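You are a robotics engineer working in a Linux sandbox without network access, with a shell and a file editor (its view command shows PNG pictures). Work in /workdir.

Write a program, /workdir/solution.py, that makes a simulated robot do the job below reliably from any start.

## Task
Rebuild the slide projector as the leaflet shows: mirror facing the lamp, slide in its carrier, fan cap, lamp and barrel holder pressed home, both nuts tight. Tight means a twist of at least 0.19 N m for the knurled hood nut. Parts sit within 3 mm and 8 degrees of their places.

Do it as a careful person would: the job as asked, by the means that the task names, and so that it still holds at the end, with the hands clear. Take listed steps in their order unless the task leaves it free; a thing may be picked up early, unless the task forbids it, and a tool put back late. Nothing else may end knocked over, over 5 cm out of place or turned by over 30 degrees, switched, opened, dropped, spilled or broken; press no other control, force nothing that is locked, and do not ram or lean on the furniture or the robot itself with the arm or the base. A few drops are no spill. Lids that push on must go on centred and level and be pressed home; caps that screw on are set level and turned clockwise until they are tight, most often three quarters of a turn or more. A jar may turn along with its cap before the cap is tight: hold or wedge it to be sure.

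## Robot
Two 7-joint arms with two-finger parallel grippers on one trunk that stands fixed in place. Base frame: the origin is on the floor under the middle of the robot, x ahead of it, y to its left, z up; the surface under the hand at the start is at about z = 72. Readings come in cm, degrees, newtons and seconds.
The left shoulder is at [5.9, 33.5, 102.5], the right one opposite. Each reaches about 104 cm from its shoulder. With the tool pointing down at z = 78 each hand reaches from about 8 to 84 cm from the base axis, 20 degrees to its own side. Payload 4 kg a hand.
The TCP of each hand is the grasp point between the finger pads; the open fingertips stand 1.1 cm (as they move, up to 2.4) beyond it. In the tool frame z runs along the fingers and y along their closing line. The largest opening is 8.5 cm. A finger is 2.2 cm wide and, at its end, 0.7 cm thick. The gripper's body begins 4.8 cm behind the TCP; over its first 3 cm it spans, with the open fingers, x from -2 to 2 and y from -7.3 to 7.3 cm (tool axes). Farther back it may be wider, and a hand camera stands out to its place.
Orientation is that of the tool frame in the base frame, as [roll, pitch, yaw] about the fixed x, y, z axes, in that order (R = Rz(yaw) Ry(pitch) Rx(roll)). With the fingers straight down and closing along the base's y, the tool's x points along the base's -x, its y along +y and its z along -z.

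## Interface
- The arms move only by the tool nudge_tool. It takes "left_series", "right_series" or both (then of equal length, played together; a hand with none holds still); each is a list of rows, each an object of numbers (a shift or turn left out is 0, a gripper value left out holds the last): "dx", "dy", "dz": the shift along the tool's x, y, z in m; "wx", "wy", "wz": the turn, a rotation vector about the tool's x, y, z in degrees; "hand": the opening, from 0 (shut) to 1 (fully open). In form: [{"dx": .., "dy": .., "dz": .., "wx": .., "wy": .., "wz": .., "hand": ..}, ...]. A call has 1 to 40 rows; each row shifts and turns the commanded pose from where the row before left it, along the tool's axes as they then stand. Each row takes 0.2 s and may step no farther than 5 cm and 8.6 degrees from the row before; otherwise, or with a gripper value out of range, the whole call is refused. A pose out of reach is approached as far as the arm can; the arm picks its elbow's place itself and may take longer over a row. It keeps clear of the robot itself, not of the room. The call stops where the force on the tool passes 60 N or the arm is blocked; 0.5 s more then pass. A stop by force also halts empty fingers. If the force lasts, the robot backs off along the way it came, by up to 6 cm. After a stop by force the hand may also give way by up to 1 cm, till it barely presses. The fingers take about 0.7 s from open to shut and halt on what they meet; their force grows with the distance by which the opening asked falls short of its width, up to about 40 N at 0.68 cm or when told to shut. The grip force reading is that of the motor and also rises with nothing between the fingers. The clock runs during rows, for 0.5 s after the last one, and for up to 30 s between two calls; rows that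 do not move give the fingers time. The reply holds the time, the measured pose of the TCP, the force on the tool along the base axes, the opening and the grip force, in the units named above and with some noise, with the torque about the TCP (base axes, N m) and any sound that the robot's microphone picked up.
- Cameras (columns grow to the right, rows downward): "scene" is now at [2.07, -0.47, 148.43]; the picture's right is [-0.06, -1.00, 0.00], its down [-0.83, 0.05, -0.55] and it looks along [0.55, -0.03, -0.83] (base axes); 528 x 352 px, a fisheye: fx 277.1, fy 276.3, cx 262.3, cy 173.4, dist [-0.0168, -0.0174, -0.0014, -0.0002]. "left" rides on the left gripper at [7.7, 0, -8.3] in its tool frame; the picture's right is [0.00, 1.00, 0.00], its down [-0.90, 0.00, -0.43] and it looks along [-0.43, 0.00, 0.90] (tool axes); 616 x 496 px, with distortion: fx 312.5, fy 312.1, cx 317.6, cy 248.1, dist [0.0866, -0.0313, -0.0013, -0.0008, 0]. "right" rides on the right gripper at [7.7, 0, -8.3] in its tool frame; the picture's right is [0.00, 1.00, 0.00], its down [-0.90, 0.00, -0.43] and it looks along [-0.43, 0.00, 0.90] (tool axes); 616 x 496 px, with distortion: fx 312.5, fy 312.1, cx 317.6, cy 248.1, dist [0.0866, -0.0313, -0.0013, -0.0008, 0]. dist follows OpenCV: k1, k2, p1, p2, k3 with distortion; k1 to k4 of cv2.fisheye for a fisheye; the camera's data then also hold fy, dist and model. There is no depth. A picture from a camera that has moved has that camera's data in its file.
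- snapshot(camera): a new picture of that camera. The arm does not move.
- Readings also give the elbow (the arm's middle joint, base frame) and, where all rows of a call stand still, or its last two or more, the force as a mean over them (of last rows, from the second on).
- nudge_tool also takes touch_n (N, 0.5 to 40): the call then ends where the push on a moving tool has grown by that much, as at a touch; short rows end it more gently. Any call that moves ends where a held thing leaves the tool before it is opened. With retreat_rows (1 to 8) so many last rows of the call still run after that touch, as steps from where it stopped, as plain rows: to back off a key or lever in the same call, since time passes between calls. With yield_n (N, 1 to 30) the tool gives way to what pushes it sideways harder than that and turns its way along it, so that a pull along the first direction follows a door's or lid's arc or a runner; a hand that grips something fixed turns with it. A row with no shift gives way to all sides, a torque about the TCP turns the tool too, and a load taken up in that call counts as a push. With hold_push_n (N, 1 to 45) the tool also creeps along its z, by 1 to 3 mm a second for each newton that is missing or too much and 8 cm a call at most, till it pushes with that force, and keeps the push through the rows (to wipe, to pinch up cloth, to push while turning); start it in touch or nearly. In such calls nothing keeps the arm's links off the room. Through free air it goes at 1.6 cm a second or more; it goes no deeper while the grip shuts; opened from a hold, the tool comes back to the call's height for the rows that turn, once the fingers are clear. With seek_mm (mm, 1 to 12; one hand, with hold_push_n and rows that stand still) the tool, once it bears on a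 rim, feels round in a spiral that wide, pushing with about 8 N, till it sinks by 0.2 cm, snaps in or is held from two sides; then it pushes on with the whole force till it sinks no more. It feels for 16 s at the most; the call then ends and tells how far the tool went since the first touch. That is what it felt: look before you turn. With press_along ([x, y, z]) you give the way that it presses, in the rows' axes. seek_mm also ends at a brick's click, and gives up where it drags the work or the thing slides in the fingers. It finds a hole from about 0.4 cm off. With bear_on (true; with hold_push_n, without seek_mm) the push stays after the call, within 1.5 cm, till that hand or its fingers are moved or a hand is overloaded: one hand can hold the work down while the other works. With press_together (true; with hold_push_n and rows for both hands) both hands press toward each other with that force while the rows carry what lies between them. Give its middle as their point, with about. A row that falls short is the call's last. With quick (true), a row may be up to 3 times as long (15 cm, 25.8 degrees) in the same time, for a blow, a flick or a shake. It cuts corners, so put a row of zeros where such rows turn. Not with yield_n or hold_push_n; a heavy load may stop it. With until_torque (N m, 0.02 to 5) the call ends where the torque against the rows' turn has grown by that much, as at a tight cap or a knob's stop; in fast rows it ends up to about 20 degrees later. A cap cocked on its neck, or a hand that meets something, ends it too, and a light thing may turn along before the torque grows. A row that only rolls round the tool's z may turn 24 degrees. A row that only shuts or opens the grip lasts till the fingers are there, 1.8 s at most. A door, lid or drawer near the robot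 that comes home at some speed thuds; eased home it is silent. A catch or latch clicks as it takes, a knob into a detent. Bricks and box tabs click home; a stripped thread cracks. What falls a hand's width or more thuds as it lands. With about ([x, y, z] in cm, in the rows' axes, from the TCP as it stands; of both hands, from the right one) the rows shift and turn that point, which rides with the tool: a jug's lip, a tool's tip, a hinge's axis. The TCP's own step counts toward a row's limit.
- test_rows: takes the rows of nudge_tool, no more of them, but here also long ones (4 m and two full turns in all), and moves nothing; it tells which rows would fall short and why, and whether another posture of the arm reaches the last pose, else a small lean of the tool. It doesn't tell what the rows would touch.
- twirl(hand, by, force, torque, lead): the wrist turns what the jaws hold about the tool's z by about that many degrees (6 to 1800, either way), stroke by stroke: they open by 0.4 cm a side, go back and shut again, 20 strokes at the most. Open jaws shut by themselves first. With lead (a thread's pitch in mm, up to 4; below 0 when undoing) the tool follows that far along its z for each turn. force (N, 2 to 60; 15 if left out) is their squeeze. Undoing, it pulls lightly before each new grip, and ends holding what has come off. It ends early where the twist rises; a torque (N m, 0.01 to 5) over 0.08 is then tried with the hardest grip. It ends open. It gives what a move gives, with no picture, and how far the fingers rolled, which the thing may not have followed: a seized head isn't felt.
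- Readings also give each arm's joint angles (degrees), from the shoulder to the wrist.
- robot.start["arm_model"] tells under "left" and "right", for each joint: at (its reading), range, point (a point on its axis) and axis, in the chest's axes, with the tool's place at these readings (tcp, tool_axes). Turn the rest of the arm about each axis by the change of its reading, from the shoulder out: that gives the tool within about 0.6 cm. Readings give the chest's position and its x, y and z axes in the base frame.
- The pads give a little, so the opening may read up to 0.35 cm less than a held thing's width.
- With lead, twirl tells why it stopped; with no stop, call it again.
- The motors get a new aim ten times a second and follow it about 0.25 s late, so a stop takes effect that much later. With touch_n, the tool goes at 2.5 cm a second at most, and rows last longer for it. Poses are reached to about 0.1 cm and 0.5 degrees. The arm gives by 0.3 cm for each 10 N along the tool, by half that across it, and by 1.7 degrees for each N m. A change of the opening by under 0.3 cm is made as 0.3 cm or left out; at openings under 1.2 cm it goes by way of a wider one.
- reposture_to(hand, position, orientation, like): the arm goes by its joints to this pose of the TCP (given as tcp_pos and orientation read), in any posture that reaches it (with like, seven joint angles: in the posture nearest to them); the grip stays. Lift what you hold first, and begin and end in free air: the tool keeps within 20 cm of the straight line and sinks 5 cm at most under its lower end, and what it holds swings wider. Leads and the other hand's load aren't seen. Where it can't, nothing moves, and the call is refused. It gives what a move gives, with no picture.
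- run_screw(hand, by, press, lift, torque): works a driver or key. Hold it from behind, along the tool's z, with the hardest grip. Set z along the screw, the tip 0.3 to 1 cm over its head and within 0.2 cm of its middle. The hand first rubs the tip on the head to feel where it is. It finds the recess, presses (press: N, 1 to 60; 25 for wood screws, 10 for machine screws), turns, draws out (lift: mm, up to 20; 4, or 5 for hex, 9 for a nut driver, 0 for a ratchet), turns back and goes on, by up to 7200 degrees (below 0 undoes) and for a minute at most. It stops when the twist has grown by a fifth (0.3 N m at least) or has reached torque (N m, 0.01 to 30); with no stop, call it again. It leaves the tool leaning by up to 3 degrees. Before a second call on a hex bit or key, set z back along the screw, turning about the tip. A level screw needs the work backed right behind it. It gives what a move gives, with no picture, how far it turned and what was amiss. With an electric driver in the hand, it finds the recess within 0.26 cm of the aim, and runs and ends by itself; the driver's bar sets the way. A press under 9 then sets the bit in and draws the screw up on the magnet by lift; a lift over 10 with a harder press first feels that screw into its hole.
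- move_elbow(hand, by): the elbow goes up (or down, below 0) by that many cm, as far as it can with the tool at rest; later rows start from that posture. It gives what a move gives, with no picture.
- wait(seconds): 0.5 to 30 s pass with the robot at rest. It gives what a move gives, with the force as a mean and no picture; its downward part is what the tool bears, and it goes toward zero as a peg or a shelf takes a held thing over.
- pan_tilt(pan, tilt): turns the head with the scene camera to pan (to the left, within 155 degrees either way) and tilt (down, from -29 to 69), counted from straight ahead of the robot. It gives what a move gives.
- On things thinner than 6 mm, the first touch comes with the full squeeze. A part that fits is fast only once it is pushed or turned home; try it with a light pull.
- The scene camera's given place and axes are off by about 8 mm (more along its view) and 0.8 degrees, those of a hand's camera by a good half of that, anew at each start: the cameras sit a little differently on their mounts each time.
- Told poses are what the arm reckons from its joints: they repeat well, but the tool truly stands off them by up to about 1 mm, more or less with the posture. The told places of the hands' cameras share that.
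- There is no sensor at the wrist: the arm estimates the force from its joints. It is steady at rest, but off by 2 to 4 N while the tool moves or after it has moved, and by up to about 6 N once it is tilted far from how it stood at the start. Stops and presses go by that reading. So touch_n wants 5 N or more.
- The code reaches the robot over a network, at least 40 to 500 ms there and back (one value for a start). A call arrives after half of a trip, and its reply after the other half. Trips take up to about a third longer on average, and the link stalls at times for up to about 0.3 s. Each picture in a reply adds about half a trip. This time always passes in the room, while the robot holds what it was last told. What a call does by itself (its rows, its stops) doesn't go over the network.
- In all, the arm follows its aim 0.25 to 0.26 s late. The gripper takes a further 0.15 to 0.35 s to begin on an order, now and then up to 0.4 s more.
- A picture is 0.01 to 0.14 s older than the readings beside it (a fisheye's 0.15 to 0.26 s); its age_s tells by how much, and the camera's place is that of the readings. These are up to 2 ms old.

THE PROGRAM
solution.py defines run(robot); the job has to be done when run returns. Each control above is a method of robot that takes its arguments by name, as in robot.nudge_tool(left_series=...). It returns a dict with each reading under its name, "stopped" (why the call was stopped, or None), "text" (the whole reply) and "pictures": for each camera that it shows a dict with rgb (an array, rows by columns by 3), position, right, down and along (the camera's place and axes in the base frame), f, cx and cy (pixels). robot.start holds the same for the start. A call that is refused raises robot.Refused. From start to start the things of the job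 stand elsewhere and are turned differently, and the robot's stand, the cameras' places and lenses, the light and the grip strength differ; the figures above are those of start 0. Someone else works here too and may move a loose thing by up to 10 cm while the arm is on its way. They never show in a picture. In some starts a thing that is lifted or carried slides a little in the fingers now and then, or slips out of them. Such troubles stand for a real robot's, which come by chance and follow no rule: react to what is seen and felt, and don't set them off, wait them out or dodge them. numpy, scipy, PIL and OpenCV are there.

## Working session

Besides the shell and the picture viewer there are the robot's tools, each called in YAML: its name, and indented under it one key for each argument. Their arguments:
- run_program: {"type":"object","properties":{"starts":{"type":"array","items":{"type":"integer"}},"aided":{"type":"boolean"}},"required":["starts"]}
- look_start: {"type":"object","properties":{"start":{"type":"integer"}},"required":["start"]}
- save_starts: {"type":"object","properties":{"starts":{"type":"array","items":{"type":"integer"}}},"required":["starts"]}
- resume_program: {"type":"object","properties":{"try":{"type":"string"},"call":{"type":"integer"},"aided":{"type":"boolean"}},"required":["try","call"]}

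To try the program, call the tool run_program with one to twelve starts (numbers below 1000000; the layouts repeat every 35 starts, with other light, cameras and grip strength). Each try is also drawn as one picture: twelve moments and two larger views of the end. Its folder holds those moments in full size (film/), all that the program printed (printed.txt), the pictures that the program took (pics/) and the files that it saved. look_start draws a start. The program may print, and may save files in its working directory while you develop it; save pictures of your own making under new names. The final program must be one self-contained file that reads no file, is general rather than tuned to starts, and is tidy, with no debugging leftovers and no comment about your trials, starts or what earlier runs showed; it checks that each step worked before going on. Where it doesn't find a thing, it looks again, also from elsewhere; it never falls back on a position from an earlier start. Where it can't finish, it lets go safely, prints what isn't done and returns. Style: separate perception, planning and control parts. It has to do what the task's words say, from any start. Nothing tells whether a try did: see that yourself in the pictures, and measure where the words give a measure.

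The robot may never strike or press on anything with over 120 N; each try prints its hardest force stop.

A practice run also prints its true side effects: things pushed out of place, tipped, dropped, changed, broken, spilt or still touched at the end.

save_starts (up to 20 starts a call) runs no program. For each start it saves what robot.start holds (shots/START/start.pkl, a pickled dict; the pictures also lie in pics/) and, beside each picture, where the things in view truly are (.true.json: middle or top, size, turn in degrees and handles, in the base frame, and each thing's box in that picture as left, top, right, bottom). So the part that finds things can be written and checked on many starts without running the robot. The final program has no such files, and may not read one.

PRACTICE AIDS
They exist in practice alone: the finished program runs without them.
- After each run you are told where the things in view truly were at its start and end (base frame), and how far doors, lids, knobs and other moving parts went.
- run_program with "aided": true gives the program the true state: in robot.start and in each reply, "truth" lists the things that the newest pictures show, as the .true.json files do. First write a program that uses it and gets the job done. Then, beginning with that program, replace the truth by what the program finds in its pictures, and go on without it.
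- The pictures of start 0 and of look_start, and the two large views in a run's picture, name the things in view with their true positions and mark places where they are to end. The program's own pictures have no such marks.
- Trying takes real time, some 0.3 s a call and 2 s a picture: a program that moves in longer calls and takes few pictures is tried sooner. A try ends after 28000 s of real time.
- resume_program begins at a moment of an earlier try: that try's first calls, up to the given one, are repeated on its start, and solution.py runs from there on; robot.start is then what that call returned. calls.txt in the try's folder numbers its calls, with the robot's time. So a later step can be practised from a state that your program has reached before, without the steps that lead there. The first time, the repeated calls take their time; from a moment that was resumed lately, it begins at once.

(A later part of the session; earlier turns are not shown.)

run_program:
  starts: [0]
  aided: true

```text
start 0: the program ran to its end; ended at 643 s after 415 calls; force stops 0; side effects: none; picture: runs/012_start0/film.png
truly, at the start (base frame, cm): lamp mirror middle [43.8, 28.8, 75.7], turned -107.0 degrees; brass-framed lens middle [41.1, 19.9, 75.7], turned -107.0 degrees; green heat filter middle [44.7, 31.7, 75.7], turned -107.0 degrees; steel-framed lens middle [42.0, 22.8, 75.7], turned -107.0 degrees; fan wheel middle [36.1, -10.6, 73.2], turned -65.0 degrees; slide carrier middle [68.8, -4.4, 74.3], turned -172.0 degrees; colour slide middle [42.9, 25.8, 75.7], turned -107.0 degrees; lens barrel middle [67.8, -11.8, 74.2], turned -144.0 degrees; lamp hood middle [75.1, 28.9, 76.9], turned 149.0 degrees; fan cap middle [45.2, -20.4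, 72.6], turned -110.0 degrees; projector lamp middle [43.0, -25.0, 73.2], turned 151.0 degrees; barrel holder middle [56.6, -40.2, 73.3], turned -90.0 degrees; knurled hood nut middle [65.5, -30.9, 73.7], turned 98.0 degrees; knurled hood nut middle [59.4, -25.4, 73.7], turned -86.0 degrees; projector base middle [54.3, -3.3, 77.9], turned -90.0 degrees; lens rack middle [42.9, 25.8, 73.3], turned -107.0 degrees
truly, at the end (base frame, cm): lamp mirror middle [54.5, 3.0, 78.5], turned -90.0 degrees; brass-framed lens middle [41.1, 19.9, 75.7], turned -107.0 degrees; green heat filter middle [44.7, 31.7, 75.7], turned -107.0 degrees; steel-framed lens middle [42.0, 22.8, 75.7], turned -107.0 degrees; fan wheel middle [54.5, 6.8, 77.4], turned -135.0 degrees; slide carrier middle [68.8, -4.4, 74.3], turned -172.0 degrees; colour slide middle [42.9, 25.8, 75.7], turned -107.0 degrees; lens barrel middle [67.8, -11.8, 74.2], turned -144.0 degrees; lamp hood middle [75.1, 28.9, 76.9], turned 149.0 degrees; fan cap middle [54.5, 6.8, 79.3], turned -20.0 degrees; projector lamp middle [54.5, 0.2, 78.6], turned -90.0 degrees; barrel holder middle [56.6, -40.2, 73.3], turned -90.0 degrees; glass globe middle [51.2, -61.0, 78.8], turned -90.0 degrees; lock bolt middle [49.0, 52.4, 74.8], turned -90.0 degrees; globe gasket middle [51.2, -51.2, 74.2], turned -90.0 degrees; lock lever middle [49.0, 42.3, 74.1], turned -90.0 degrees
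mirror: the mirror is not to be found
mirror: the mirror is not to be found
mirror: the mirror is not to be found
Not done: mirror
```

```bash
cd /workdir; ls; ls dev src runs; wc -l src/*.py; cat runs/012_start0/log.txt | wc
```

```text
dev
pics
runs
shots
solution.py
src
start0
dev:
ba0.py
base.pkl
base2.pkl
base3.pkl
build.sh
cam.py
core.py
cs.pkl
cs.py
cs2.py
dbg.py
dimfit.py
e1.py
e2.py
e3.py
fitbase.py
fitbase3.py
fitboard.py
fitfing.py
fitparts.py
fitparts2.py
fitparts3.py
fp.py
gt.pkl
gt.py
lib0.py
m.png
m1.png
mont.py
ortho.py
r.png
sv.py
t.py
tab.py
tab.txt
tp.py
ts.py

runs:
002_start1
004_start0
005_start0
006_start0
007_start0
008_start0
009_start9
010_start14
010_start15
010_start20
010_start29
010_start6
010_start8
011_start0
012_start0

src:
00_head.py
10_geometry.py
20_shapes.py
30_edges.py
35_colours.py
40_search.py
45_world.py
50_kinematics.py
55_ways.py
60_grasps.py
70_arm.py
75_rig.py
80_hands.py
90_job.py
   21 src/00_head.py
  210 src/10_geometry.py
  220 src/20_shapes.py
  234 src/30_edges.py
  109 src/35_colours.py
  208 src/40_search.py
   38 src/45_world.py
   83 src/50_kinematics.py
  111 src/55_ways.py
  151 src/60_grasps.py
   95 src/70_arm.py
  123 src/75_rig.py
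  153 src/80_hands.py
   94 src/90_job.py
 1850 total
    327    8680   46039
```

```bash
cd /workdir; cat src/00_head.py src/10_geometry.py src/20_shapes.py
```

```text
"""Rebuild the slide projector in the order of its leaflet.

The file has five parts:
  geometry    poses, convex solids and the shapes of the parts, the base and the gripper
  perception  finds those shapes in the hand cameras' pictures and fits their poses
  planning    arm kinematics, clearances and the choice of hand, grasp and way
  control     moves the arms, picks parts up and seats them
  job         the leaflet's steps, each checked before the next begins

Lengths are in cm, angles in degrees, forces in newtons; poses are 4 x 4 matrices.
"""
from copy import copy
from dataclasses import dataclass, field, replace
from functools import cached_property, lru_cache
from itertools import product

import cv2
import numpy as np
from scipy.spatial import ConvexHull
from scipy.spatial.transform import Rotation


# ======================================================================================
# Geometry: poses and solids
# ======================================================================================

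X, Y, Z = np.eye(3)


def unit(v):
    v = np.asarray(v, float)
    return v / np.maximum(np.linalg.norm(v, axis=-1, keepdims=True), 1e-12)


def pose_of(position=(0, 0, 0), rotation=None):
    pose = np.eye(4)
    pose[:3, 3] = position
    if rotation is not None:
        pose[:3, :3] = rotation
    return pose


def shift(x=0.0, y=0.0, z=0.0):
    return pose_of((x, y, z))


def turn(axis, degrees=1.0):
    """The rotation by the rotation vector axis * degrees, as a pose."""
    return pose_of(rotation=Rotation.from_rotvec(np.multiply(axis, degrees), degrees=True).as_matrix())


def inverse(pose):
    return pose_of(-pose[:3, 3] @ pose[:3, :3], pose[:3, :3].T)


def apply(pose, points):
    return np.asarray(points, float) @ pose[:3, :3].T + pose[:3, 3]


def rotation_vector(pose):
    return Rotation.from_matrix(pose[..., :3, :3]).as_rotvec(degrees=True)


def offset_between(start, end):
    """Shift and rotation vector, in the outer frame's axes, that take start to end."""
    return np.r_[end[:3, 3] - start[:3, 3], rotation_vector(end[:3, :3] @ start[:3, :3].T)]


def offset_by(pose, offset):
    """The pose shifted and turned about its own origin; undoes offset_between."""
    return pose_of(pose[:3, 3] + offset[:3], turn(offset[3:])[:3, :3] @ pose[:3, :3])


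def apart(a, b):
    """Distance and angle between two poses."""
    offset = offset_between(a, b)
    return np.linalg.norm(offset[:3]), np.linalg.norm(offset[3:])


def angle_between(a, b):
    return np.degrees(np.arccos(np.clip(unit(a) @ unit(b), -1, 1)))


class Solid:
    """The convex hull of some points, in one colour."""

    def __init__(self, points, colour):
        self.points, self.colour = np.asarray(points, float), colour
        self.low, self.high = self.points.min(0), self.points.max(0)
        self.hull = ConvexHull(self.points)
        _, first = np.unique(self.hull.equations.round(4) + 0.0, axis=0, return_index=True)
        self.planes = self.hull.equations[first]

    def edges(self):
        """Each edge as its two corners' indices and the normals of its two faces."""
        normals = self.hull.equations[:, :3]
        for face, (corners, neighbours) in enumerate(zip(self.hull.simplices, self.hull.neighbors)):
            for k, other in enumerate(neighbours):
                if other > face and normals[face] @ normals[other] < 0.9999:
                    yield corners[k - 1], corners[k - 2], normals[face], normals[other]


def box(xs, ys, zs, colour):
    """A box from its extents; a single number stands for plus and minus that much."""
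    return Solid(list(product(*[(-e, e) if np.isscalar(e) else e for e in (xs, ys, zs)])), colour)


def rounded_box(xs, ys, zs, radius, colour):
    core = box(xs, ys, zs, colour).points
    inward = np.sign(core.mean(0) - core)
    arc = np.radians([0, 30, 60, 89.5])
    ball = np.array([(np.cos(a) * np.cos(b), np.cos(a) * np.sin(b), np.sin(a)) for a, b in product(arc, arc)])
    return Solid((core[:, None] + inward[:, None] * radius * (1 - ball)).reshape(-1, 3), colour)


def prism(xs, section, colour):
    """A section of (y, z) corners, drawn out along x."""
    return Solid([(x, y, z) for x in xs for y, z in section], colour)


def lathe(profile, colour, at=(0, 0), sides=32):
    """A body of revolution about an upright axis, from (z, radius) pairs."""
    angles = np.arange(sides) * 2 * np.pi / sides
    return Solid([(at[0] + r * np.cos(a), at[1] + r * np.sin(a), z) for z, r in profile for a in angles], colour)


def rod(zs, radius, colour, at=(0, 0), sides=32):
    return lathe([(z, radius) for z in zs], colour, at, sides)


def spot(z, radius, colour="hole", at=(0, 0)):
    """A hole or a pane, drawn as a flat disc on a face."""
    return rod((z - 0.012, z + 0.012), radius, colour, at, sides=24)


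def moved(pose, solids):
    return [Solid(apply(pose, s.points), s.colour) for s in solids]


def mirrored(solids):
    """The solids together with their mirror images across y = 0."""
    return solids + [Solid(s.points * (1, -1, 1), s.colour) for s in solids]


class Shape:
    """A union of solids, with points sampled along its edges and over its skin."""

    def __init__(self, solids, spacing):
        self.solids, self.spacing = solids, spacing
        self.planes = np.vstack([s.planes for s in solids])
        self.firsts = np.cumsum([0] + [len(s.planes) for s in solids[:-1]])
        self.colours = np.array([s.colour for s in solids])
        self.centres = np.array([s.points.mean(0) for s in solids])
        self.corners = np.vstack([s.points for s in solids])
        self.middle = (self.corners.min(0) + self.corners.max(0)) / 2
        self.half_size = self.corners.max(0) - self.middle
        self.radius = np.linalg.norm(self.corners - self.middle, axis=1).max()

    def depths(self, points):
        """How far each point lies outside each solid; below zero it is inside."""
        return np.maximum.reduceat(points @ self.planes[:, :3].T + self.planes[:, 3], self.firsts, axis=1)

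    def distance(self, points):
        return self.depths(points).min(1)

    def gap_to(self, points, enough):
        """The least distance of any of the points, counted up to enough."""
        points = points[(abs(points - self.middle) < self.half_size + enough).all(1)]
        for solid in self.solids:
            near = points[((points > solid.low - max(enough, 0)) & (points < solid.high + max(enough, 0))).all(1)]
            if len(near):
                enough = min(enough, (near @ solid.planes[:, :3].T + solid.planes[:, 3]).max(1).min())
        return enough

    def hides(self, eye, points, margin):
        """Whether the shape, grown by margin, stands between the eye and each point."""
        normals = self.planes[:, :3].astype(np.float32)
        at_eye = (normals @ eye + self.planes[:, 3] - margin).astype(np.float32)
        slope = (points - eye).astype(np.float32) @ normals.T
        slope[slope == 0] = 1e-9
        crossing = -at_eye / slope
        enter = np.maximum.reduceat(np.where(slope < 0, crossing, 0), self.firsts, axis=1)
        leave = np.minimum.reduceat(np.where(slope > 0, crossing, 1), self.firsts, axis=1)
        return (np.maximum(enter, 0) < np.minimum(leave, 1)).any(1)

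    @cached_property
    def outline(self):
        """Edge samples: points, tangents, the normals on both sides, lengths and solids."""
        rows = []
        for index, solid in enumerate(self.solids):
            for a, b, left, right in solid.edges():
                start, run = solid.points[a], solid.points[b] - solid.points[a]
                length = np.linalg.norm(run)
                count = max(1, round(length / self.spacing))
                if length > 0.03:
                    rows += [np.r_[start + run * (k + 0.5) / count, run / length, left, right, length / count, index]
                             for k in range(count)]
        rows = np.array(rows)
        keep = self.distance(rows[:, :3]) > -0.02
        for face, other in ((rows[:, 6:9], rows[:, 9:12]), (rows[:, 9:12], rows[:, 6:9])):
            beyond = rows[:, :3] + 0.04 * unit(other - face * (other * face).sum(1, keepdims=True))
            same_colour = self.colours[rows[:, 13].astype(int), None] == self.colours
            goes_on = ((self.depths(beyond - 0.005 * face) < 0) & same_colour).any(1)
            sharp = (face * other).sum(1) < 0.8
            keep &= ~(sharp & goes_on & (self.distance(beyond + 0.005 * face) > 0))
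        rows = rows[keep]
        return rows[:, :3], rows[:, 3:6], rows[:, 6:9], rows[:, 9:12], rows[:, 12], rows[:, 13].astype(int)

    @cached_property
    def skin(self):
        """Points spread evenly over the outside, with their normals and colours."""
        random = np.random.default_rng(0)
        points, normals, colours = [], [], []
        for solid in self.solids:
            triangles = solid.points[solid.hull.simplices]
            areas = np.linalg.norm(np.cross(triangles[:, 1] - triangles[:, 0], triangles[:, 2] - triangles[:, 0]), axis=1) / 2
            count = int(areas.sum() / (1.5 * self.spacing) ** 2) + 1
            chosen = np.searchsorted(np.cumsum(areas), (np.arange(count) + 0.5) / count * areas.sum())
            points.append(np.einsum("nk,nkd->nd", random.dirichlet((1, 1, 1), count), triangles[chosen]))
            normals.append(solid.hull.equations[chosen, :3])
            colours += [solid.colour] * count
        points, normals = np.vstack(points), np.vstack(normals)
        outside = self.distance(points + 0.005 * normals) > 0
        return points[outside], normals[outside], np.array(colours)[outside]

    @cached_property
    def cloud(self):
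        """Surface points for judging clearances, edges first, about 0.25 cm apart or wider."""
        points = np.vstack([self.outline[0], self.skin[0]])
        _, first = np.unique(np.floor(points / 0.25).astype(int), axis=0, return_index=True)
        return points[first]


# ======================================================================================
# Geometry: the gripper, the kit and the bench
# ======================================================================================

FULL_GAP = 8.5


def fingertip(gap):
    """How far the fingertips stand beyond the TCP at this opening."""
    return np.interp(gap, (0, 1.72, 3.43, 5.12, 6.83, 8.51), (2.41, 2.41, 2.30, 2.07, 1.66, 1.08))


def pad_solids(gap):
    face, tip = gap / 2, fingertip(gap)
    corner = [(0.62 + 0.48 * np.cos(a), tip - 0.48 + 0.48 * np.sin(a)) for a in np.radians([0, 22.5, 45, 67.5, 90])]
    profile = [(side * x, z) for side in (-1, 1) for x, z in corner + [(1.1, tip - 3.74)]]
    return mirrored([Solid([(x, y, z) for x, z in profile for y in ys], colour)
                     for ys, colour in (((face, face + 0.15), "black"), ((face + 0.15, face + 0.66), "grey"))])


def hand_solids(gap):
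    """The gripper behind its pads, with camera and wrist, in the tool frame."""
    face, tip = gap / 2, fingertip(gap)
    knuckle = np.interp(gap, (0, FULL_GAP), (5.4, 7.3))
    finger = [prism((-0.75, 0.75), [(face + 0.66, tip - 0.6), (face + 1.25, tip - 1.3), (face + 1.3, tip - 4.2),
                                    (face + 0.66, tip - 4.2)], "black"),
              prism((-0.9, 0.9), [(face + 0.1, tip - 3.8), (face + 1.35, tip - 3.6), (face + 2.8, tip - 5.2),
                                  (face + 2.8, tip - 6.2), (face + 0.1, tip - 5.6)], "black"),
              prism((-1.45, 1.45), [(face + 1.7, tip - 4.9), (face + 2.8, tip - 4.7), (knuckle, -6.2), (knuckle, -9.5),
                                    (face + 1.7, -9.5)], "black"),
              prism((-2, 2), [(face, tip - 5.7), (face + 1.2, tip - 5.4), (3.2, -8.5), (0.5, -8.5), (0.5, -6.8)], "black")]
    return mirrored(finger) + [box(2, 4.2, (-9, -5.2), "black"), rod((-15, -7.8), 4.1, "black", sides=12),
                               rod((-35, -15), 4.9, "white", sides=12), box((-5.5, -3), 2.8, (-12.2, -8), "black"),
                               box((3, 7.7), 4.9, (-16.7, -13.1), "white")]


@lru_cache(maxsize=None)
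def _gripper(gap, with_camera):
    camera = [box((6.4, 9.8), 1.5, (-13.5, -8.1), "black")] if with_camera else []
    return Shape(pad_solids(gap) + hand_solids(gap) + camera, 1.0)


def gripper(gap, with_camera=True):
    return _gripper(round(float(gap), 1), with_camera)


OPEN_PADS = Shape(pad_solids(8.51), 0.2)
OPEN_HAND = Shape(hand_solids(8.51), 1.0)


@dataclass(frozen=True)
class Pinch:
    """A way to hold a part: across an axis of that width, at one of some points."""
    across: tuple
    width: float
    points: tuple
    cost: float = 0.0


@dataclass(frozen=True, eq=False)
class Kind:
    """What is known of a thing beforehand."""
    name: str
    shape: Shape
    mark: str = None            # the colour by which it is looked for
    downs: tuple = (-Z,)        # its own directions that may point down when it lies still
    folds: int = 1              # it is the same after a turn of 360 / folds degrees about its z
    pinches: tuple = ()
    rolls: bool = False         # it is round about its z, or nearly

    @cached_property
    def alike(self):
        return [turn(Z, 360 * k / self.folds) for k in range(self.folds)]


ROUND = 24


def on_axis(*heights):
    return tuple((0, 0, z) for z in heights)


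def channels(xs, ys, zs, colour):
    """Two upright U channels that face each other across y = 0."""
    (inner, outer), (lips, web, back) = xs, ys
    return mirrored([box(outer, (web, back), zs, colour), box((inner, outer), (lips, web), zs, colour),
                     box((-outer, -inner), (lips, web), zs, colour)])


def cradle(half_length, zs, colour):
    foot, floor, lips = zs
    return [box(half_length, 2.06, (foot, floor), colour)] + mirrored(
        [prism((-half_length, half_length), [(0.92, floor), (2.06, floor), (2.06, lips)], colour)])


def facing_x(x, z, solids):
    return moved(shift(x, 0, z) @ turn(Y, 90), solids)


# The base's x runs from the fan to the barrel; its origin is on the table under its middle.
DECK, OPTICAL_AXIS = 3.02, 6.52
FAN_X, POST_X, POST_Y, LAMP_X, CARRIER_X, CRADLE_X = -10.0, -11.0, 3.4, -3.4, 6.8, 11.2
MIRROR_X, BRASS_X, GREEN_X, STEEL_X = -6.2, -0.5, 1.7, 3.9


def base_solids():
    slot = [box(0.75, 2.93, (DECK, 4.02), "black")] + channels((0.34, 0.75), (2.05, 2.54, 2.93), (4.02, 5.88), "black")
    lug = Solid([(a * r, b * r, z) for a, b in product((-1, 1), repeat=2)
                 for z, r in ((DECK, 0.53), (3.8, 0.53), (4.2, 0.25))], "grey")
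    solids = [rounded_box(14.75, 5.62, (0.38, DECK), 0.57, "grey"),
              box((8.8, 10.35), (-5.92, -5.62), (1.12, 2.03), "red"),
              box((-7.78, 1.29), (-5.64, -5.62), (0.92, 2.34), "label"),
              rod((DECK, 4.1), 1.41, "black", (FAN_X, 0)),
              lathe([(4.1, 0.3), (7.36, 0.3), (7.48, 0.18)], "steel", (FAN_X, 0), 16),
              rod((DECK, 4.31), 1.42, "white", (LAMP_X, 0)),
              Solid([(x, y, z) for y in (-1.39, 1.39)
                     for x, z in ((8.03, DECK), (8.47, DECK), (8.47, 5.24), (8.18, 5.66), (8.03, 5.66))], "grey")]
    solids += mirrored([spot(4.31, 0.18, at=(LAMP_X, 0.6)),
                        rod((DECK, 10.48), 0.5, "steel", (POST_X, POST_Y), 24),
                        lathe([(10.48, 0.31), (11.63, 0.31), (11.83, 0.16)], "steel", (POST_X, POST_Y), 16),
                        box((CRADLE_X - 0.8, CRADLE_X + 0.8), (2.06, 3.52), (DECK, 4.99), "grey"),
                        spot(4.99, 0.31, at=(CRADLE_X, 2.8))]
                       + moved(shift(-13.08, 3.98), [lug]) + moved(shift(4.33, 3.98), [lug]))
    solids += moved(shift(CARRIER_X), channels((0.74, 1.14), (2.74, 3.24, 3.64), (DECK, 5.09), "grey"))
    solids += moved(shift(CRADLE_X), cradle(2.02, (DECK, 4.53, 5.64), "grey"))
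    for x in (MIRROR_X, BRASS_X, GREEN_X, STEEL_X):
        solids += moved(shift(x), slot)
    return solids


def board_solids():
    solids = [box(7.98, 12.47, (0, 1), "wood"), box((3, 5.95), (4, 11.87), (1, 2.35), "wood"),
              box((2.72, 6.31), (-2.97, 0.61), (1, 2.27), "wood")]
    solids += moved(shift(-3.58, 1.01) @ turn(Z, 90), channels((0.74, 1.14), (2.74, 3.24, 3.64), (1, 2.1), "wood"))
    return solids + moved(shift(-4.2, 8.82), cradle(2.0, (1, 1.58, 2.68), "wood"))


RACK_SLOTS = [shift(3.1 * k, 0, 3.7) for k in range(-2, 3)]


def rack_solids():
    solids = [box(7.78, 3.59, (0, 1.18), "wood")]
    for k, slot in enumerate(RACK_SLOTS):
        widths = (0.2, 0.59) if k == 2 else (0.35, 0.74)
        solids += moved(shift(slot[0, 3]), channels(widths, (2.1, 2.57, 2.95), (1.18, 2.48), "wood"))
    return solids


def bench_solids():
    """The wall and the other kits with their leaflets, in the frame of the base."""
    leaflet = [(24.3, 0), (39.4, 26.3), (44.5, 0)]
    return ([prism(xs, leaflet, "white") for xs in ((-95, -52), (51.3, 95))]
            + [box(95, (45, 55), (0, 60), "white"),
               box((-61, -41.5), (-8.4, 8.4), (0, 1.2), "wood"), box((-61, -42.3), (-7.5, 7.5), (1.2, 4.2), "steel"),
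               box((-65, -43), (11.8, 15.8), (0, 3.2), "red"), box((-95, -63), (-9, 21), (0, 10), "green"),
               box((42.5, 95), (-9, 11.9), (0, 1.7), "wood"), box((43.7, 52), (-8, 10), (1.7, 4), "red"),
               box((47.5, 95), (-8, 11), (4, 16), "steel")])


def wheel_solids():
    blade = [box((0.75, 2.33), 0.1, (0.3, 1.21), "red")]
    return ([rod((0, 0.3), 2.39, "red"), rod((0.3, 2.38), 0.8, "red", sides=24), spot(2.38, 0.34), spot(0, 0.34)]
            + [solid for k in range(8) for solid in moved(turn(Z, 45 * k), blade)])


def lamp_solids():
    dome = [(4.4 + 1.2 * np.sin(a), 1.15 * np.cos(a)) for a in np.radians([0, 15, 30, 45, 60, 75, 88])]
    return ([rod((0, 1.16), 1.19, "steel"), rod((1.16, 4.4), 1.15, "glass"), lathe(dome, "blue")]
            + mirrored([lathe([(0, 0.18), (-0.85, 0.18), (-1.0, 0.09)], "brass", (0, 0.6), 12)]))


def plate(name, colour, panes, thickness=0.6):
    """A square frame whose x is square to its faces."""
    shape = Shape([box(thickness / 2, 2.49, 2.49, colour)] + panes, 0.15)
    edges = Pinch(Y, 5.0, on_axis(1.4, 2.0) + tuple((x, 0, z) for x in (0.3, -0.3) for z in (1.4, 0)))
    return Kind(name, shape, colour, (X, -X), 1, (edges,))


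def round_panes(front, back):
    return [pane for x, colour in ((0.3, front), (-0.3, back)) if colour for pane in facing_x(x, 0, [spot(0, 1.94, colour)])]


BASE = Kind("projector base", Shape(base_solids(), 0.3), "grey")
BOARD = Kind("parts board", Shape(board_solids(), 0.35), "wood")
RACK = Kind("lens rack", Shape(rack_solids(), 0.25), "wood", folds=2)
LEAFLET = Kind("leaflet", Shape([prism((-21.1, 21.1), [(-9.7, 0), (5.2, 26.4), (9.7, 0)], "white")], 0.8))
BENCH = Kind("bench", Shape(bench_solids(), 0.8))

WHEEL = Kind("fan wheel", Shape(wheel_solids(), 0.15), "red", (-Z, unit((-0.55, 0, 0.83)), Z), 8,
             (Pinch(Y, 1.6, on_axis(2.0, 2.4)), Pinch(Y, 4.76, on_axis(0.6, 0), cost=3)), True)
CAP = Kind("fan cap", Shape([lathe([(0, 0.81), (1.1, 0.81), (1.18, 0.72)], "white"), spot(0, 0.3)], 0.1), "white",
           (-Z, Z, X), ROUND, (Pinch(Y, 1.6, on_axis(0.85, 0.6, 0.3)),), True)
LAMP = Kind("lamp", Shape(lamp_solids(), 0.15), "blue", tuple(turn(Z, a)[:3, 0] for a in (0, 45, 90, 135)), 2,
            tuple(Pinch(turn(Z, a)[:3, 1], 2.3, on_axis(3.2, 2.4), cost=0.004 * min(a, 180 - a)) for a in range(0, 180, 10)), True)
MIRROR = plate("mirror", "black", round_panes("pane", None))
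BRASS_LENS = plate("brass-framed lens", "brass", round_panes("pane", "pane"))
GREEN_FILTER = plate("green heat filter", "green", round_panes("pane", "pane"))
STEEL_LENS = plate("steel-framed lens", "steel", round_panes("pane", "pane"))
SLIDE = plate("slide", "white", [box(0.16, 1.75, 1.2, "picture")], 0.3)
PLATES = (GREEN_FILTER, BRASS_LENS, MIRROR, SLIDE, STEEL_LENS)
HOOD = Kind("hood", Shape([box(9.42, 4.88, (0, 7.83), "teal"), box((-1.75, 2.95), 1.97, (7.83, 9.6), "chimney")]
                          + mirrored([spot(7.83, 0.33, at=(-6.72, POST_Y))]) + facing_x(9.42, 3.6, [spot(0, 1.7)]), 0.3),
            "teal", (-Z,), 1, (Pinch(Y, 4.0, ((0.3, 0, 9.0), (0.3, 0, 9.4))), Pinch(X, 4.8, ((0.6, 0, 9.0), (0.6, 0, 9.4)))))
NUT = Kind("hood nut", Shape([rod((0, 0.58), 0.7, "black"), rod((0.58, 1.46), 1.21, "black"), spot(1.46, 0.31),
                              spot(0, 0.31)], 0.1), "black", (-Z, Z, X), ROUND, (Pinch(Y, 2.4, on_axis(1.2, 0.9)),), True)
CARRIER = Kind("slide carrier", Shape([box(0.7, 3.18, (0, 0.84), "orange")]
                                      + channels((0.2, 0.7), (1.82, 2.55, 3.18), (0.84, 4.45), "orange"), 0.15),
               "orange", (-Z, X, Z, Y), 2, (Pinch(Y, 6.36, on_axis(3.5, 2.6, 1.0) + ((0.3, 0, 3.5), (-0.3, 0, 3.5))),
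                                           Pinch(X, 1.4, ((0, 2.7, 3.6), (0, -2.7, 3.6), (0, 0, 0.5)), cost=4),
                                           Pinch(Z, 0.84, on_axis(0.42), cost=3), Pinch(-Z, 0.84, on_axis(0.42), cost=3)))
BARREL = Kind("lens barrel", Shape([rod((0, 4.8), 1.96, "black"), rod((4.8, 6.1), 2.39, "steel"), spot(6.1, 1.68, "pane")], 0.2),
              "black", (unit((1, 0, -0.085)), -Z, Z), ROUND,
              (Pinch(Y, 3.95, on_axis(2.9, 2.0)), Pinch(Y, 4.78, on_axis(5.3), cost=3)), True)
HOLDER = Kind("barrel holder", Shape([box(0.67, 3.18, (3.58, 4.29), "brass")] + mirrored(
    [box(0.67, (2.41, 3.18), (0, 3.58), "brass"), lathe([(0, 0.29), (-1.05, 0.29), (-1.15, 0.2)], "steel", (0, 2.8), 16)]), 0.15),
              "brass", (X, -Z, Z, Y), 2, (Pinch(Y, 6.36, on_axis(3.2, 2.2, 1.2)), Pinch(X, 1.34, on_axis(4.15, 3.9), cost=1),
                                          Pinch(Z, 0.71, on_axis(3.93), cost=3), Pinch(-Z, 0.71, on_axis(3.93), cost=3),
                                          Pinch(Y, 0.77, ((0, 2.8, 2), (0, -2.8, 2)), cost=4)))
```

```bash
cd /workdir; cat src/30_edges.py src/35_colours.py
```

```text
# ======================================================================================
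# Perception: views and the fitting of a shape's edges to them
# ======================================================================================

CAMERA_IN_TOOL = shift(7.7, 0, -8.35) @ turn(Y, -25.5) @ turn(Z, 90)


class Camera:
    """A hand camera and what has been learnt about its mount and its colours."""

    def __init__(self):
        self.mount = CAMERA_IN_TOOL.copy()
        self.table_rgb = None


class View:
    """One picture of a hand camera, with the tool's pose and opening when it was taken."""

    def __init__(self, picture, camera, tool, gap):
        self.camera, self.tool, self.gap, self.rgb = camera, tool, gap, picture["rgb"]
        self.load = []      # what the hand holds, as screens
        self.soft = cv2.GaussianBlur(np.float32(self.rgb), (0, 0), 0.9)
        self.focal = np.array([picture["f"], picture.get("fy", picture["f"])])
        self.centre = np.array([picture["cx"], picture["cy"]])
        self.distortion = np.array(picture["dist"], float)
        self.size = np.array(self.rgb.shape[1::-1])
        self.tone = cv2.GaussianBlur(np.sqrt(self.rgb.astype(np.float32) + 6) * 16, (0, 0), 0.6)

    @property
    def pose(self):
        return self.tool @ self.camera.mount

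    @property
    def eye(self):
        return self.pose[:3, 3]

    @property
    def fingers(self):
        """The hand as something that hides other things."""
        return gripper(self.gap, with_camera=False), self.tool, 0.06

    def from_tool(self):
        """The same view with the tool's frame for the world's."""
        view = copy(self)
        view.tool = np.eye(4)
        return view

    def project(self, points):
        """Pixels of points; those far outside the field of view get (-100, -100)."""
        local = apply(inverse(self.pose), points)
        x, y = np.moveaxis(local[..., :2] / np.maximum(local[..., 2:], 1e-3), -1, 0)
        k1, k2, p1, p2, k3 = self.distortion
        r2 = np.minimum(x * x + y * y, 2.5)
        gain = 1 + r2 * (k1 + r2 * (k2 + r2 * k3))
        bent = np.stack([x * gain + 2 * p1 * x * y + p2 * (r2 + 2 * x * x),
                         y * gain + 2 * p2 * x * y + p1 * (r2 + 2 * y * y)], -1)
        return np.where(r2[..., None] < 2.5, bent * self.focal + self.centre, -100.0)

    def rays(self, pixels):
        matrix = np.array([[self.focal[0], 0, self.centre[0]], [0, self.focal[1], self.centre[1]], [0, 0, 1]])
        flat = cv2.undistortPoints(np.asarray(pixels, float).reshape(-1, 1, 2), matrix, self.distortion)[:, 0]
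        return unit(np.c_[flat, np.ones(len(flat))] @ self.pose[:3, :3].T)

    def on_level(self, pixels, z):
        """Where the rays through these pixels meet the level z."""
        rays = self.rays(pixels)
        return self.eye + rays * (z - self.eye[2]) / np.minimum(rays[:, 2:], -1e-3)

    def inside(self, pixels, border=3):
        return ((pixels >= border) & (pixels < self.size - border)).all(-1)

    def in_sight(self, points, screens):
        seen = self.inside(self.project(points))
        seen[seen] = ~hidden(self.eye, points[seen], screens)
        return seen


def hidden(eye, points, screens):
    """Whether any of the (shape, pose, margin) stands between the eye and each point."""
    covered = np.zeros(len(points), bool)
    for shape, pose, margin in screens:
        index = np.flatnonzero(~covered)
        start, ends = apply(inverse(pose), eye), apply(inverse(pose), points[index])
        run = ends - start
        nearest = np.clip(run @ (shape.middle - start) / (run * run).sum(1), 0, 1)
        near = np.linalg.norm(start + nearest[:, None] * run - shape.middle, axis=1) < shape.radius + 0.3
        if near.any():
            covered[index[near]] = shape.hides(start, ends[near], margin)
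    return covered


def sample(image, pixels):
    """An image's values at a (rows, columns, 2) array of pixel positions."""
    pixels = pixels.astype(np.float32)
    return cv2.remap(image, pixels[..., 0], pixels[..., 1], cv2.INTER_LINEAR, borderMode=cv2.BORDER_REPLICATE)


class Contour:
    """Those edge samples of a posed shape that one view can show."""

    def __init__(self, view, shape, pose, others):
        points, tangents, left, right, lengths, _ = shape.outline
        sight = unit(apply(inverse(pose), view.eye) - points)
        facing_left, facing_right = (left * sight).sum(1), (right * sight).sum(1)
        silhouette = facing_left * facing_right < 0
        crease = ((left * right).sum(1) < 0.8) & (facing_left > 0) & (facing_right > 0)
        foreshortening = np.linalg.norm(np.cross(tangents, sight), axis=1)
        index = np.flatnonzero((silhouette | crease) & (foreshortening > 0.25))
        index = index[view.in_sight(apply(pose, points[index] + 0.03 * sight[index]), [(shape, pose, -0.015)] + others)]
        self.view, self.index = view, index
        self.points, self.tangents, self.silhouette = points[index], tangents[index], silhouette[index]
        ranges = np.linalg.norm(apply(pose, self.points) - view.eye, axis=1)
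        self.lengths = lengths[index] * foreshortening[index] * view.focal[0] / ranges

    def match(self, pose, reach):
        """Search across each edge, reach pixels either way, for the picture's edge.

        Returns the samples, the pixel shift per cm of their movement, the offsets found
        in pixels and how much each of them counts.
        """
        view, points = self.view, apply(pose, self.points)
        pixels = view.project(points)
        motion = np.stack([view.project(points + 0.01 * axis) - pixels for axis in (X, Y, Z)], 1) / 0.01
        along = unit(np.einsum("nd,ndk->nk", self.tangents @ pose[:3, :3].T, motion))
        across = along[:, ::-1] * (1, -1)
        step = max(0.5, reach / 10)
        offsets = np.arange(-int(reach / step) - 2, int(reach / step) + 3) * step
        line = pixels[:, None] + offsets[:, None] * across[:, None]
        profile = sum(sample(view.tone, line + side * along[:, None]) for side in (-1.2, 0, 1.2)) / 3
        slope = np.linalg.norm(profile[:, 2:] - profile[:, :-2], axis=2) / (2 * step) * max(1.0, step)
        before, here, after = slope[:, :-2], slope[:, 1:-1], slope[:, 2:]
        peaks = np.where((here >= before) & (here > after), here, 0)
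        best = (peaks * np.exp(-0.5 * (offsets[2:-2] / (0.6 * reach)) ** 2)).argmax(1)
        rows = np.arange(len(best))
        before, here, after = before[rows, best], here[rows, best], after[rows, best]
        vertex = np.clip(0.5 * (before - after) / np.minimum(before - 2 * here + after, -1e-6), -0.5, 0.5)
        contrast = np.maximum(peaks[rows, best] - 2.5, 0)
        weights = contrast / (contrast + 8) * view.inside(pixels)
        return points, np.einsum("ndk,nk->nd", motion, across), offsets[2:-2][best] + vertex * step, weights


def twist_rows(points, pull, origin):
    """How shifts (cm) and turns (degrees) about origin move the points across their edges."""
    return np.c_[pull, np.radians(np.cross(points - origin, pull))]


def solve_robustly(rows, offsets, weights, prior, prior_offset, reach):
    """The step that best explains the offsets, outliers aside."""
    step, spread = np.zeros(rows.shape[1]), max(0.6, reach / 3)
    for width in (2 * spread, spread, spread):
        trust = weights / (1 + ((offsets - rows @ step) / width) ** 2) ** 2
        information = rows.T @ (rows * trust[:, None]) + prior
        step = np.linalg.solve(information, rows.T @ (trust * offsets) + prior @ prior_offset)
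    return step


@dataclass
class Fit:
    pose: np.ndarray
    support: float          # the share of the expected edges that the pictures show
    seen: float             # the length of the expected edges, in pixels
    colours: float = 0.0    # how well the pictures' colours agree, from -1 to 1

    @property
    def merit(self):
        return self.support * self.seen / (self.seen + 60) * np.clip(0.5 + self.colours, 0, 1.1)


def fit_edges(shape, pose, views, spread, reaches, others=(), expected=None):
    """Move a shape till its edges lie on those of the views.

    The spread tells how far it may be from the expected pose: six numbers, or rows of six
    for as many ways to be off. The reaches are the search widths in pixels, one for each round.
    """
    to_middle, ways = shift(*shape.middle), np.diag(spread) if np.ndim(spread) == 1 else spread
    centred, prior = pose @ to_middle, np.linalg.inv(ways.T @ ways)
    anchor = centred if expected is None else expected @ to_middle
    outlined, support, seen = None, 0.0, 0.0
    for reach in reaches:
        if outlined is None or np.any(np.greater(apart(outlined, pose), (0.6, 3))):
            contours = [Contour(view, shape, pose, [view.fingers, *view.load, *others]) for view in views]
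            contours, outlined = [contour for contour in contours if len(contour.points) > 3], pose
        if not contours:
            return Fit(pose, 0.0, 0.0)
        points, pull, offsets, weights = map(np.concatenate, zip(*[contour.match(pose, reach) for contour in contours]))
        lengths = np.concatenate([contour.lengths for contour in contours])
        rows = twist_rows(points, pull, centred[:3, 3])
        step = solve_robustly(rows, offsets, weights * lengths / 4, prior, offset_between(centred, anchor), reach)
        centred = offset_by(centred, step)
        pose, seen = centred @ inverse(to_middle), lengths.sum()
        support = (lengths * np.minimum(2 * weights, 1) * np.exp(-0.5 * ((offsets - rows @ step) / 0.8) ** 2)).sum() / seen
    return Fit(pose, support, seen)


def find_pads(views):
    """Shift the camera on its mount till the open pads lie where its pictures show them."""
    view = views[0].from_tool()
    tone = np.median([v.tone.mean(2) for v in views], 0).astype(np.float32)
    contour = Contour(view, OPEN_PADS, view.tool, [(OPEN_HAND, view.tool, 0)])
    points, tangents = contour.points[contour.silhouette], contour.tangents[contour.silhouette]
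    across = unit(view.project(points + 0.01 * tangents) - view.project(points))[:, ::-1] * (2, -2)
    shifts = np.array(list(product(np.arange(-1.6, 1.61, 0.12), repeat=3)))
    scores = []
    for some in np.array_split(shifts, 10):
        pixels = view.project(points - some[:, None])
        scores.append(np.sqrt(abs(sample(tone, pixels + across) - sample(tone, pixels - across))).mean(1))
    view.camera.mount = shift(*shifts[np.concatenate(scores).argmax()]) @ view.camera.mount
    calibrate(views, None, (6, 5, 4, 3, 2))


def calibrate(views, base_pose, reaches):
    """Fit one camera's mount to the open pads and, if its pose is given, to the base."""
    camera = views[0].camera
    prior = np.diag(1 / np.square([0.5, 0.5, 0.5, 0.4, 0.4, 0.4, 1, 1, 1, 0.1, 0.1, 3]))
    for reach in reaches:
        blocks = []
        for view in views:
            sights = [(OPEN_PADS, view.tool, [(OPEN_HAND, view.tool, 0)])]
            if base_pose is not None:
                sights.append((BASE.shape, base_pose, [view.fingers]))
            for shape, pose, others in sights:
                contour = Contour(view, shape, pose, others)
                if len(contour.points) > 3:
                    points, pull, offsets, weights = contour.match(pose, reach)
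                    by_mount = -twist_rows(apply(inverse(view.tool), points), pull @ view.tool[:3, :3], camera.mount[:3, 3])
                    by_base = twist_rows(points, pull, pose[:3, 3]) * (shape is BASE.shape)
                    blocks.append(np.c_[by_mount, by_base, offsets, weights * contour.lengths / 4])
        table = np.vstack(blocks)
        back = np.r_[offset_between(camera.mount, CAMERA_IN_TOOL), np.zeros(6)]
        step = solve_robustly(table[:, :12], table[:, 12], table[:, 13], prior, back, reach)
        camera.mount = offset_by(camera.mount, step[:6])
        base_pose = None if base_pose is None else offset_by(base_pose, step[6:])
    return base_pose


# ======================================================================================
# Perception: colours
# ======================================================================================

# Brightness, its spread, red over green and blue over green: logarithms, against the table top.
TINTS = {"table": (-0.03, 0.36, 0.0, 0.0), "wood": (0.25, 0.5, 0.28, -0.3), "brass": (0.3, 0.4, 0.29, -0.7),
         "orange": (0.25, 0.45, 0.68, -0.79), "red": (0.0, 0.45, 1.15, -0.19), "green": (-0.15, 0.45, -0.4, -0.46),
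         "teal": (0.0, 0.4, -0.18, -0.05), "blue": (-0.1, 0.5, -0.12, 0.3), "white": (0.68, 0.25, 0.09, -0.09),
         "steel": (0.3, 0.38, 0.1, -0.08), "glass": (0.41, 0.2, 0.09, -0.1), "grey": (-0.5, 0.42, 0.01, 0.05),
         "black": (-0.8, 0.45, 0.06, 0.0), "hole": (-1.5, 0.5, 0.04, 0.02), "chimney": (-0.7, 0.6, 0.02, 0.0)}
NEUTRAL = np.array([0.05, -0.02])
STRAY = 25          # the likelihood of a pixel that shows none of these


def tints(rgb, table_rgb):
    """Brightness and hue; the hue is freed of the warmer light that fills the shade."""
    logs = np.log(rgb / np.float32(table_rgb) + np.float32(0.08))
    brightness = np.maximum(np.maximum(logs[..., 0], logs[..., 1]), logs[..., 2])
    return brightness, logs[..., ::2] - logs[..., 1:2] + (brightness[..., None] - 0.08) * np.float32([0.06, -0.09])


def likelihood(brightness, hue, colour):
    """How well pixels suit a colour; glare and shade mostly change its saturation."""
    level, spread, *centre = TINTS[colour]
    saturation = np.linalg.norm(centre - NEUTRAL)
    along = unit(centre - NEUTRAL + 1e-3)
    widths = (0.03 + 0.25 * saturation, 0.025 + 0.07 * saturation) if colour != "table" else (0.022, 0.017)
    misfit = ((hue - np.float32(centre)) @ np.float32(np.c_[along, along[::-1] * (1, -1)] / widths)) ** 2
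    misfit = misfit[..., 0] + misfit[..., 1] + ((brightness - level) / spread) ** 2
    return (1 + misfit / 7) ** -5 / float(spread * widths[0] * widths[1])


def learn_table_colour(views):
    """The commonest hue in the views of one camera is that of the table top."""
    rgb = np.vstack([view.soft[:int(0.6 * view.size[1]):4, ::4].reshape(-1, 3) for view in views])
    rgb = rgb[(rgb.min(1) > 45) & (rgb.max(1) < 190)]
    hue = np.log(rgb[:, ::2] / rgb[:, 1:2])
    counts, reds, blues = np.histogram2d(*hue.T, bins=80, range=[(-0.4, 0.4)] * 2)
    red, blue = np.unravel_index(cv2.GaussianBlur(counts, (0, 0), 1.2).argmax(), counts.shape)
    near = np.linalg.norm(hue - (reds[red] + 0.005, blues[blue] + 0.005), axis=1) < 0.035
    views[0].camera.table_rgb = np.median(rgb[near], 0)


class Window:
    """A square pinhole cut-out of a view, weighed against what the known things put there."""

    def __init__(self, view, world, without, target, field_of_view, half):
        along = unit(target - view.eye)
        right = unit(np.cross(view.pose[:3, 1], along))
        self.pose = pose_of(view.eye, np.column_stack([right, np.cross(along, right), along]))
        self.half, self.focal = half, half / field_of_view
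        columns, rows = np.meshgrid(*[np.arange(-half, half + 1) / self.focal] * 2)
        pixels = view.project(apply(self.pose, np.dstack([columns, rows, np.ones_like(rows)])))
        self.tints = tints(sample(view.soft, pixels), view.camera.table_rgb)

        blind = self.canvas()
        self.paint(blind, gripper(view.gap, with_camera=False).solids, view.tool)
        for thing in (world.bench, world.leaflet):
            if thing.pose is not None and thing not in without:
                self.paint(blind, thing.kind.shape.solids, thing.pose)
        self.visible = view.inside(pixels) & (cv2.dilate(blind, None) == 0)
        masks = {}
        for thing in world.known(without):
            if self.shows(thing):
                for solid in thing.kind.shape.solids:
                    self.paint(masks.setdefault(solid.colour, self.canvas()), [solid], thing.pose)
        self.backdrop = likelihood(*self.tints, "table") + sum(
            likelihood(*self.tints, colour) * cv2.dilate(mask, None) for colour, mask in masks.items() if colour in TINTS)
        self.evidence = lru_cache(maxsize=None)(self.weigh)

    def canvas(self, half=None):
        return np.zeros((2 * (half or self.half) + 1,) * 2, np.uint8)

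    def shows(self, thing):
        x, y, z = apply(inverse(self.pose), thing.middle)
        return np.hypot(x, y) < 1.42 * z * self.half / self.focal + 1.5 * thing.kind.shape.radius

    def project(self, points):
        """Pixels, counted from the middle of the window."""
        local = apply(inverse(self.pose), points)
        return local[..., :2] / np.maximum(local[..., 2:], 1) * self.focal

    def paint(self, canvas, solids, pose, labels=None):
        """Fill in the solids, one after the other, cut off 1 cm before the camera."""
        to_camera = inverse(self.pose) @ pose
        for solid in solids:
            points = apply(to_camera, solid.points)
            near = points[:, 2] < 1
            if near.any():
                ahead, run = points[~near, None], points[near] - points[~near, None]
                points = np.vstack([ahead[:, 0], (ahead + run * (1 - ahead[..., 2:]) / run[..., 2:]).reshape(-1, 3)])
            if len(points):
                pixels = np.int32(16 * (points[:, :2] / points[:, 2:] * self.focal + len(canvas) // 2))
                cv2.fillConvexPoly(canvas, cv2.convexHull(pixels), labels.get(solid.colour, 0) if labels else 1, shift=4)

    def weigh(self, colour):
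        """From 1, where only this colour explains a pixel, to -1, where only the backdrop does."""
        suits = likelihood(*self.tints, colour)
        return np.float32((suits - self.backdrop) / (suits + self.backdrop + STRAY) * self.visible)

    def stencils(self, shape, pose, half=None):
        """For each colour of the posed shape, the pixels that show it."""
        labels = {colour: k + 1 for k, colour in enumerate(set(shape.colours) & set(TINTS))}
        heights = (shape.centres @ pose[2, :3]).round(2)
        canvas = self.canvas(half)
        self.paint(canvas, [shape.solids[k] for k in heights.argsort(kind="stable")], pose, labels)
        return {colour: np.float32(canvas == label) for colour, label in labels.items()}
```

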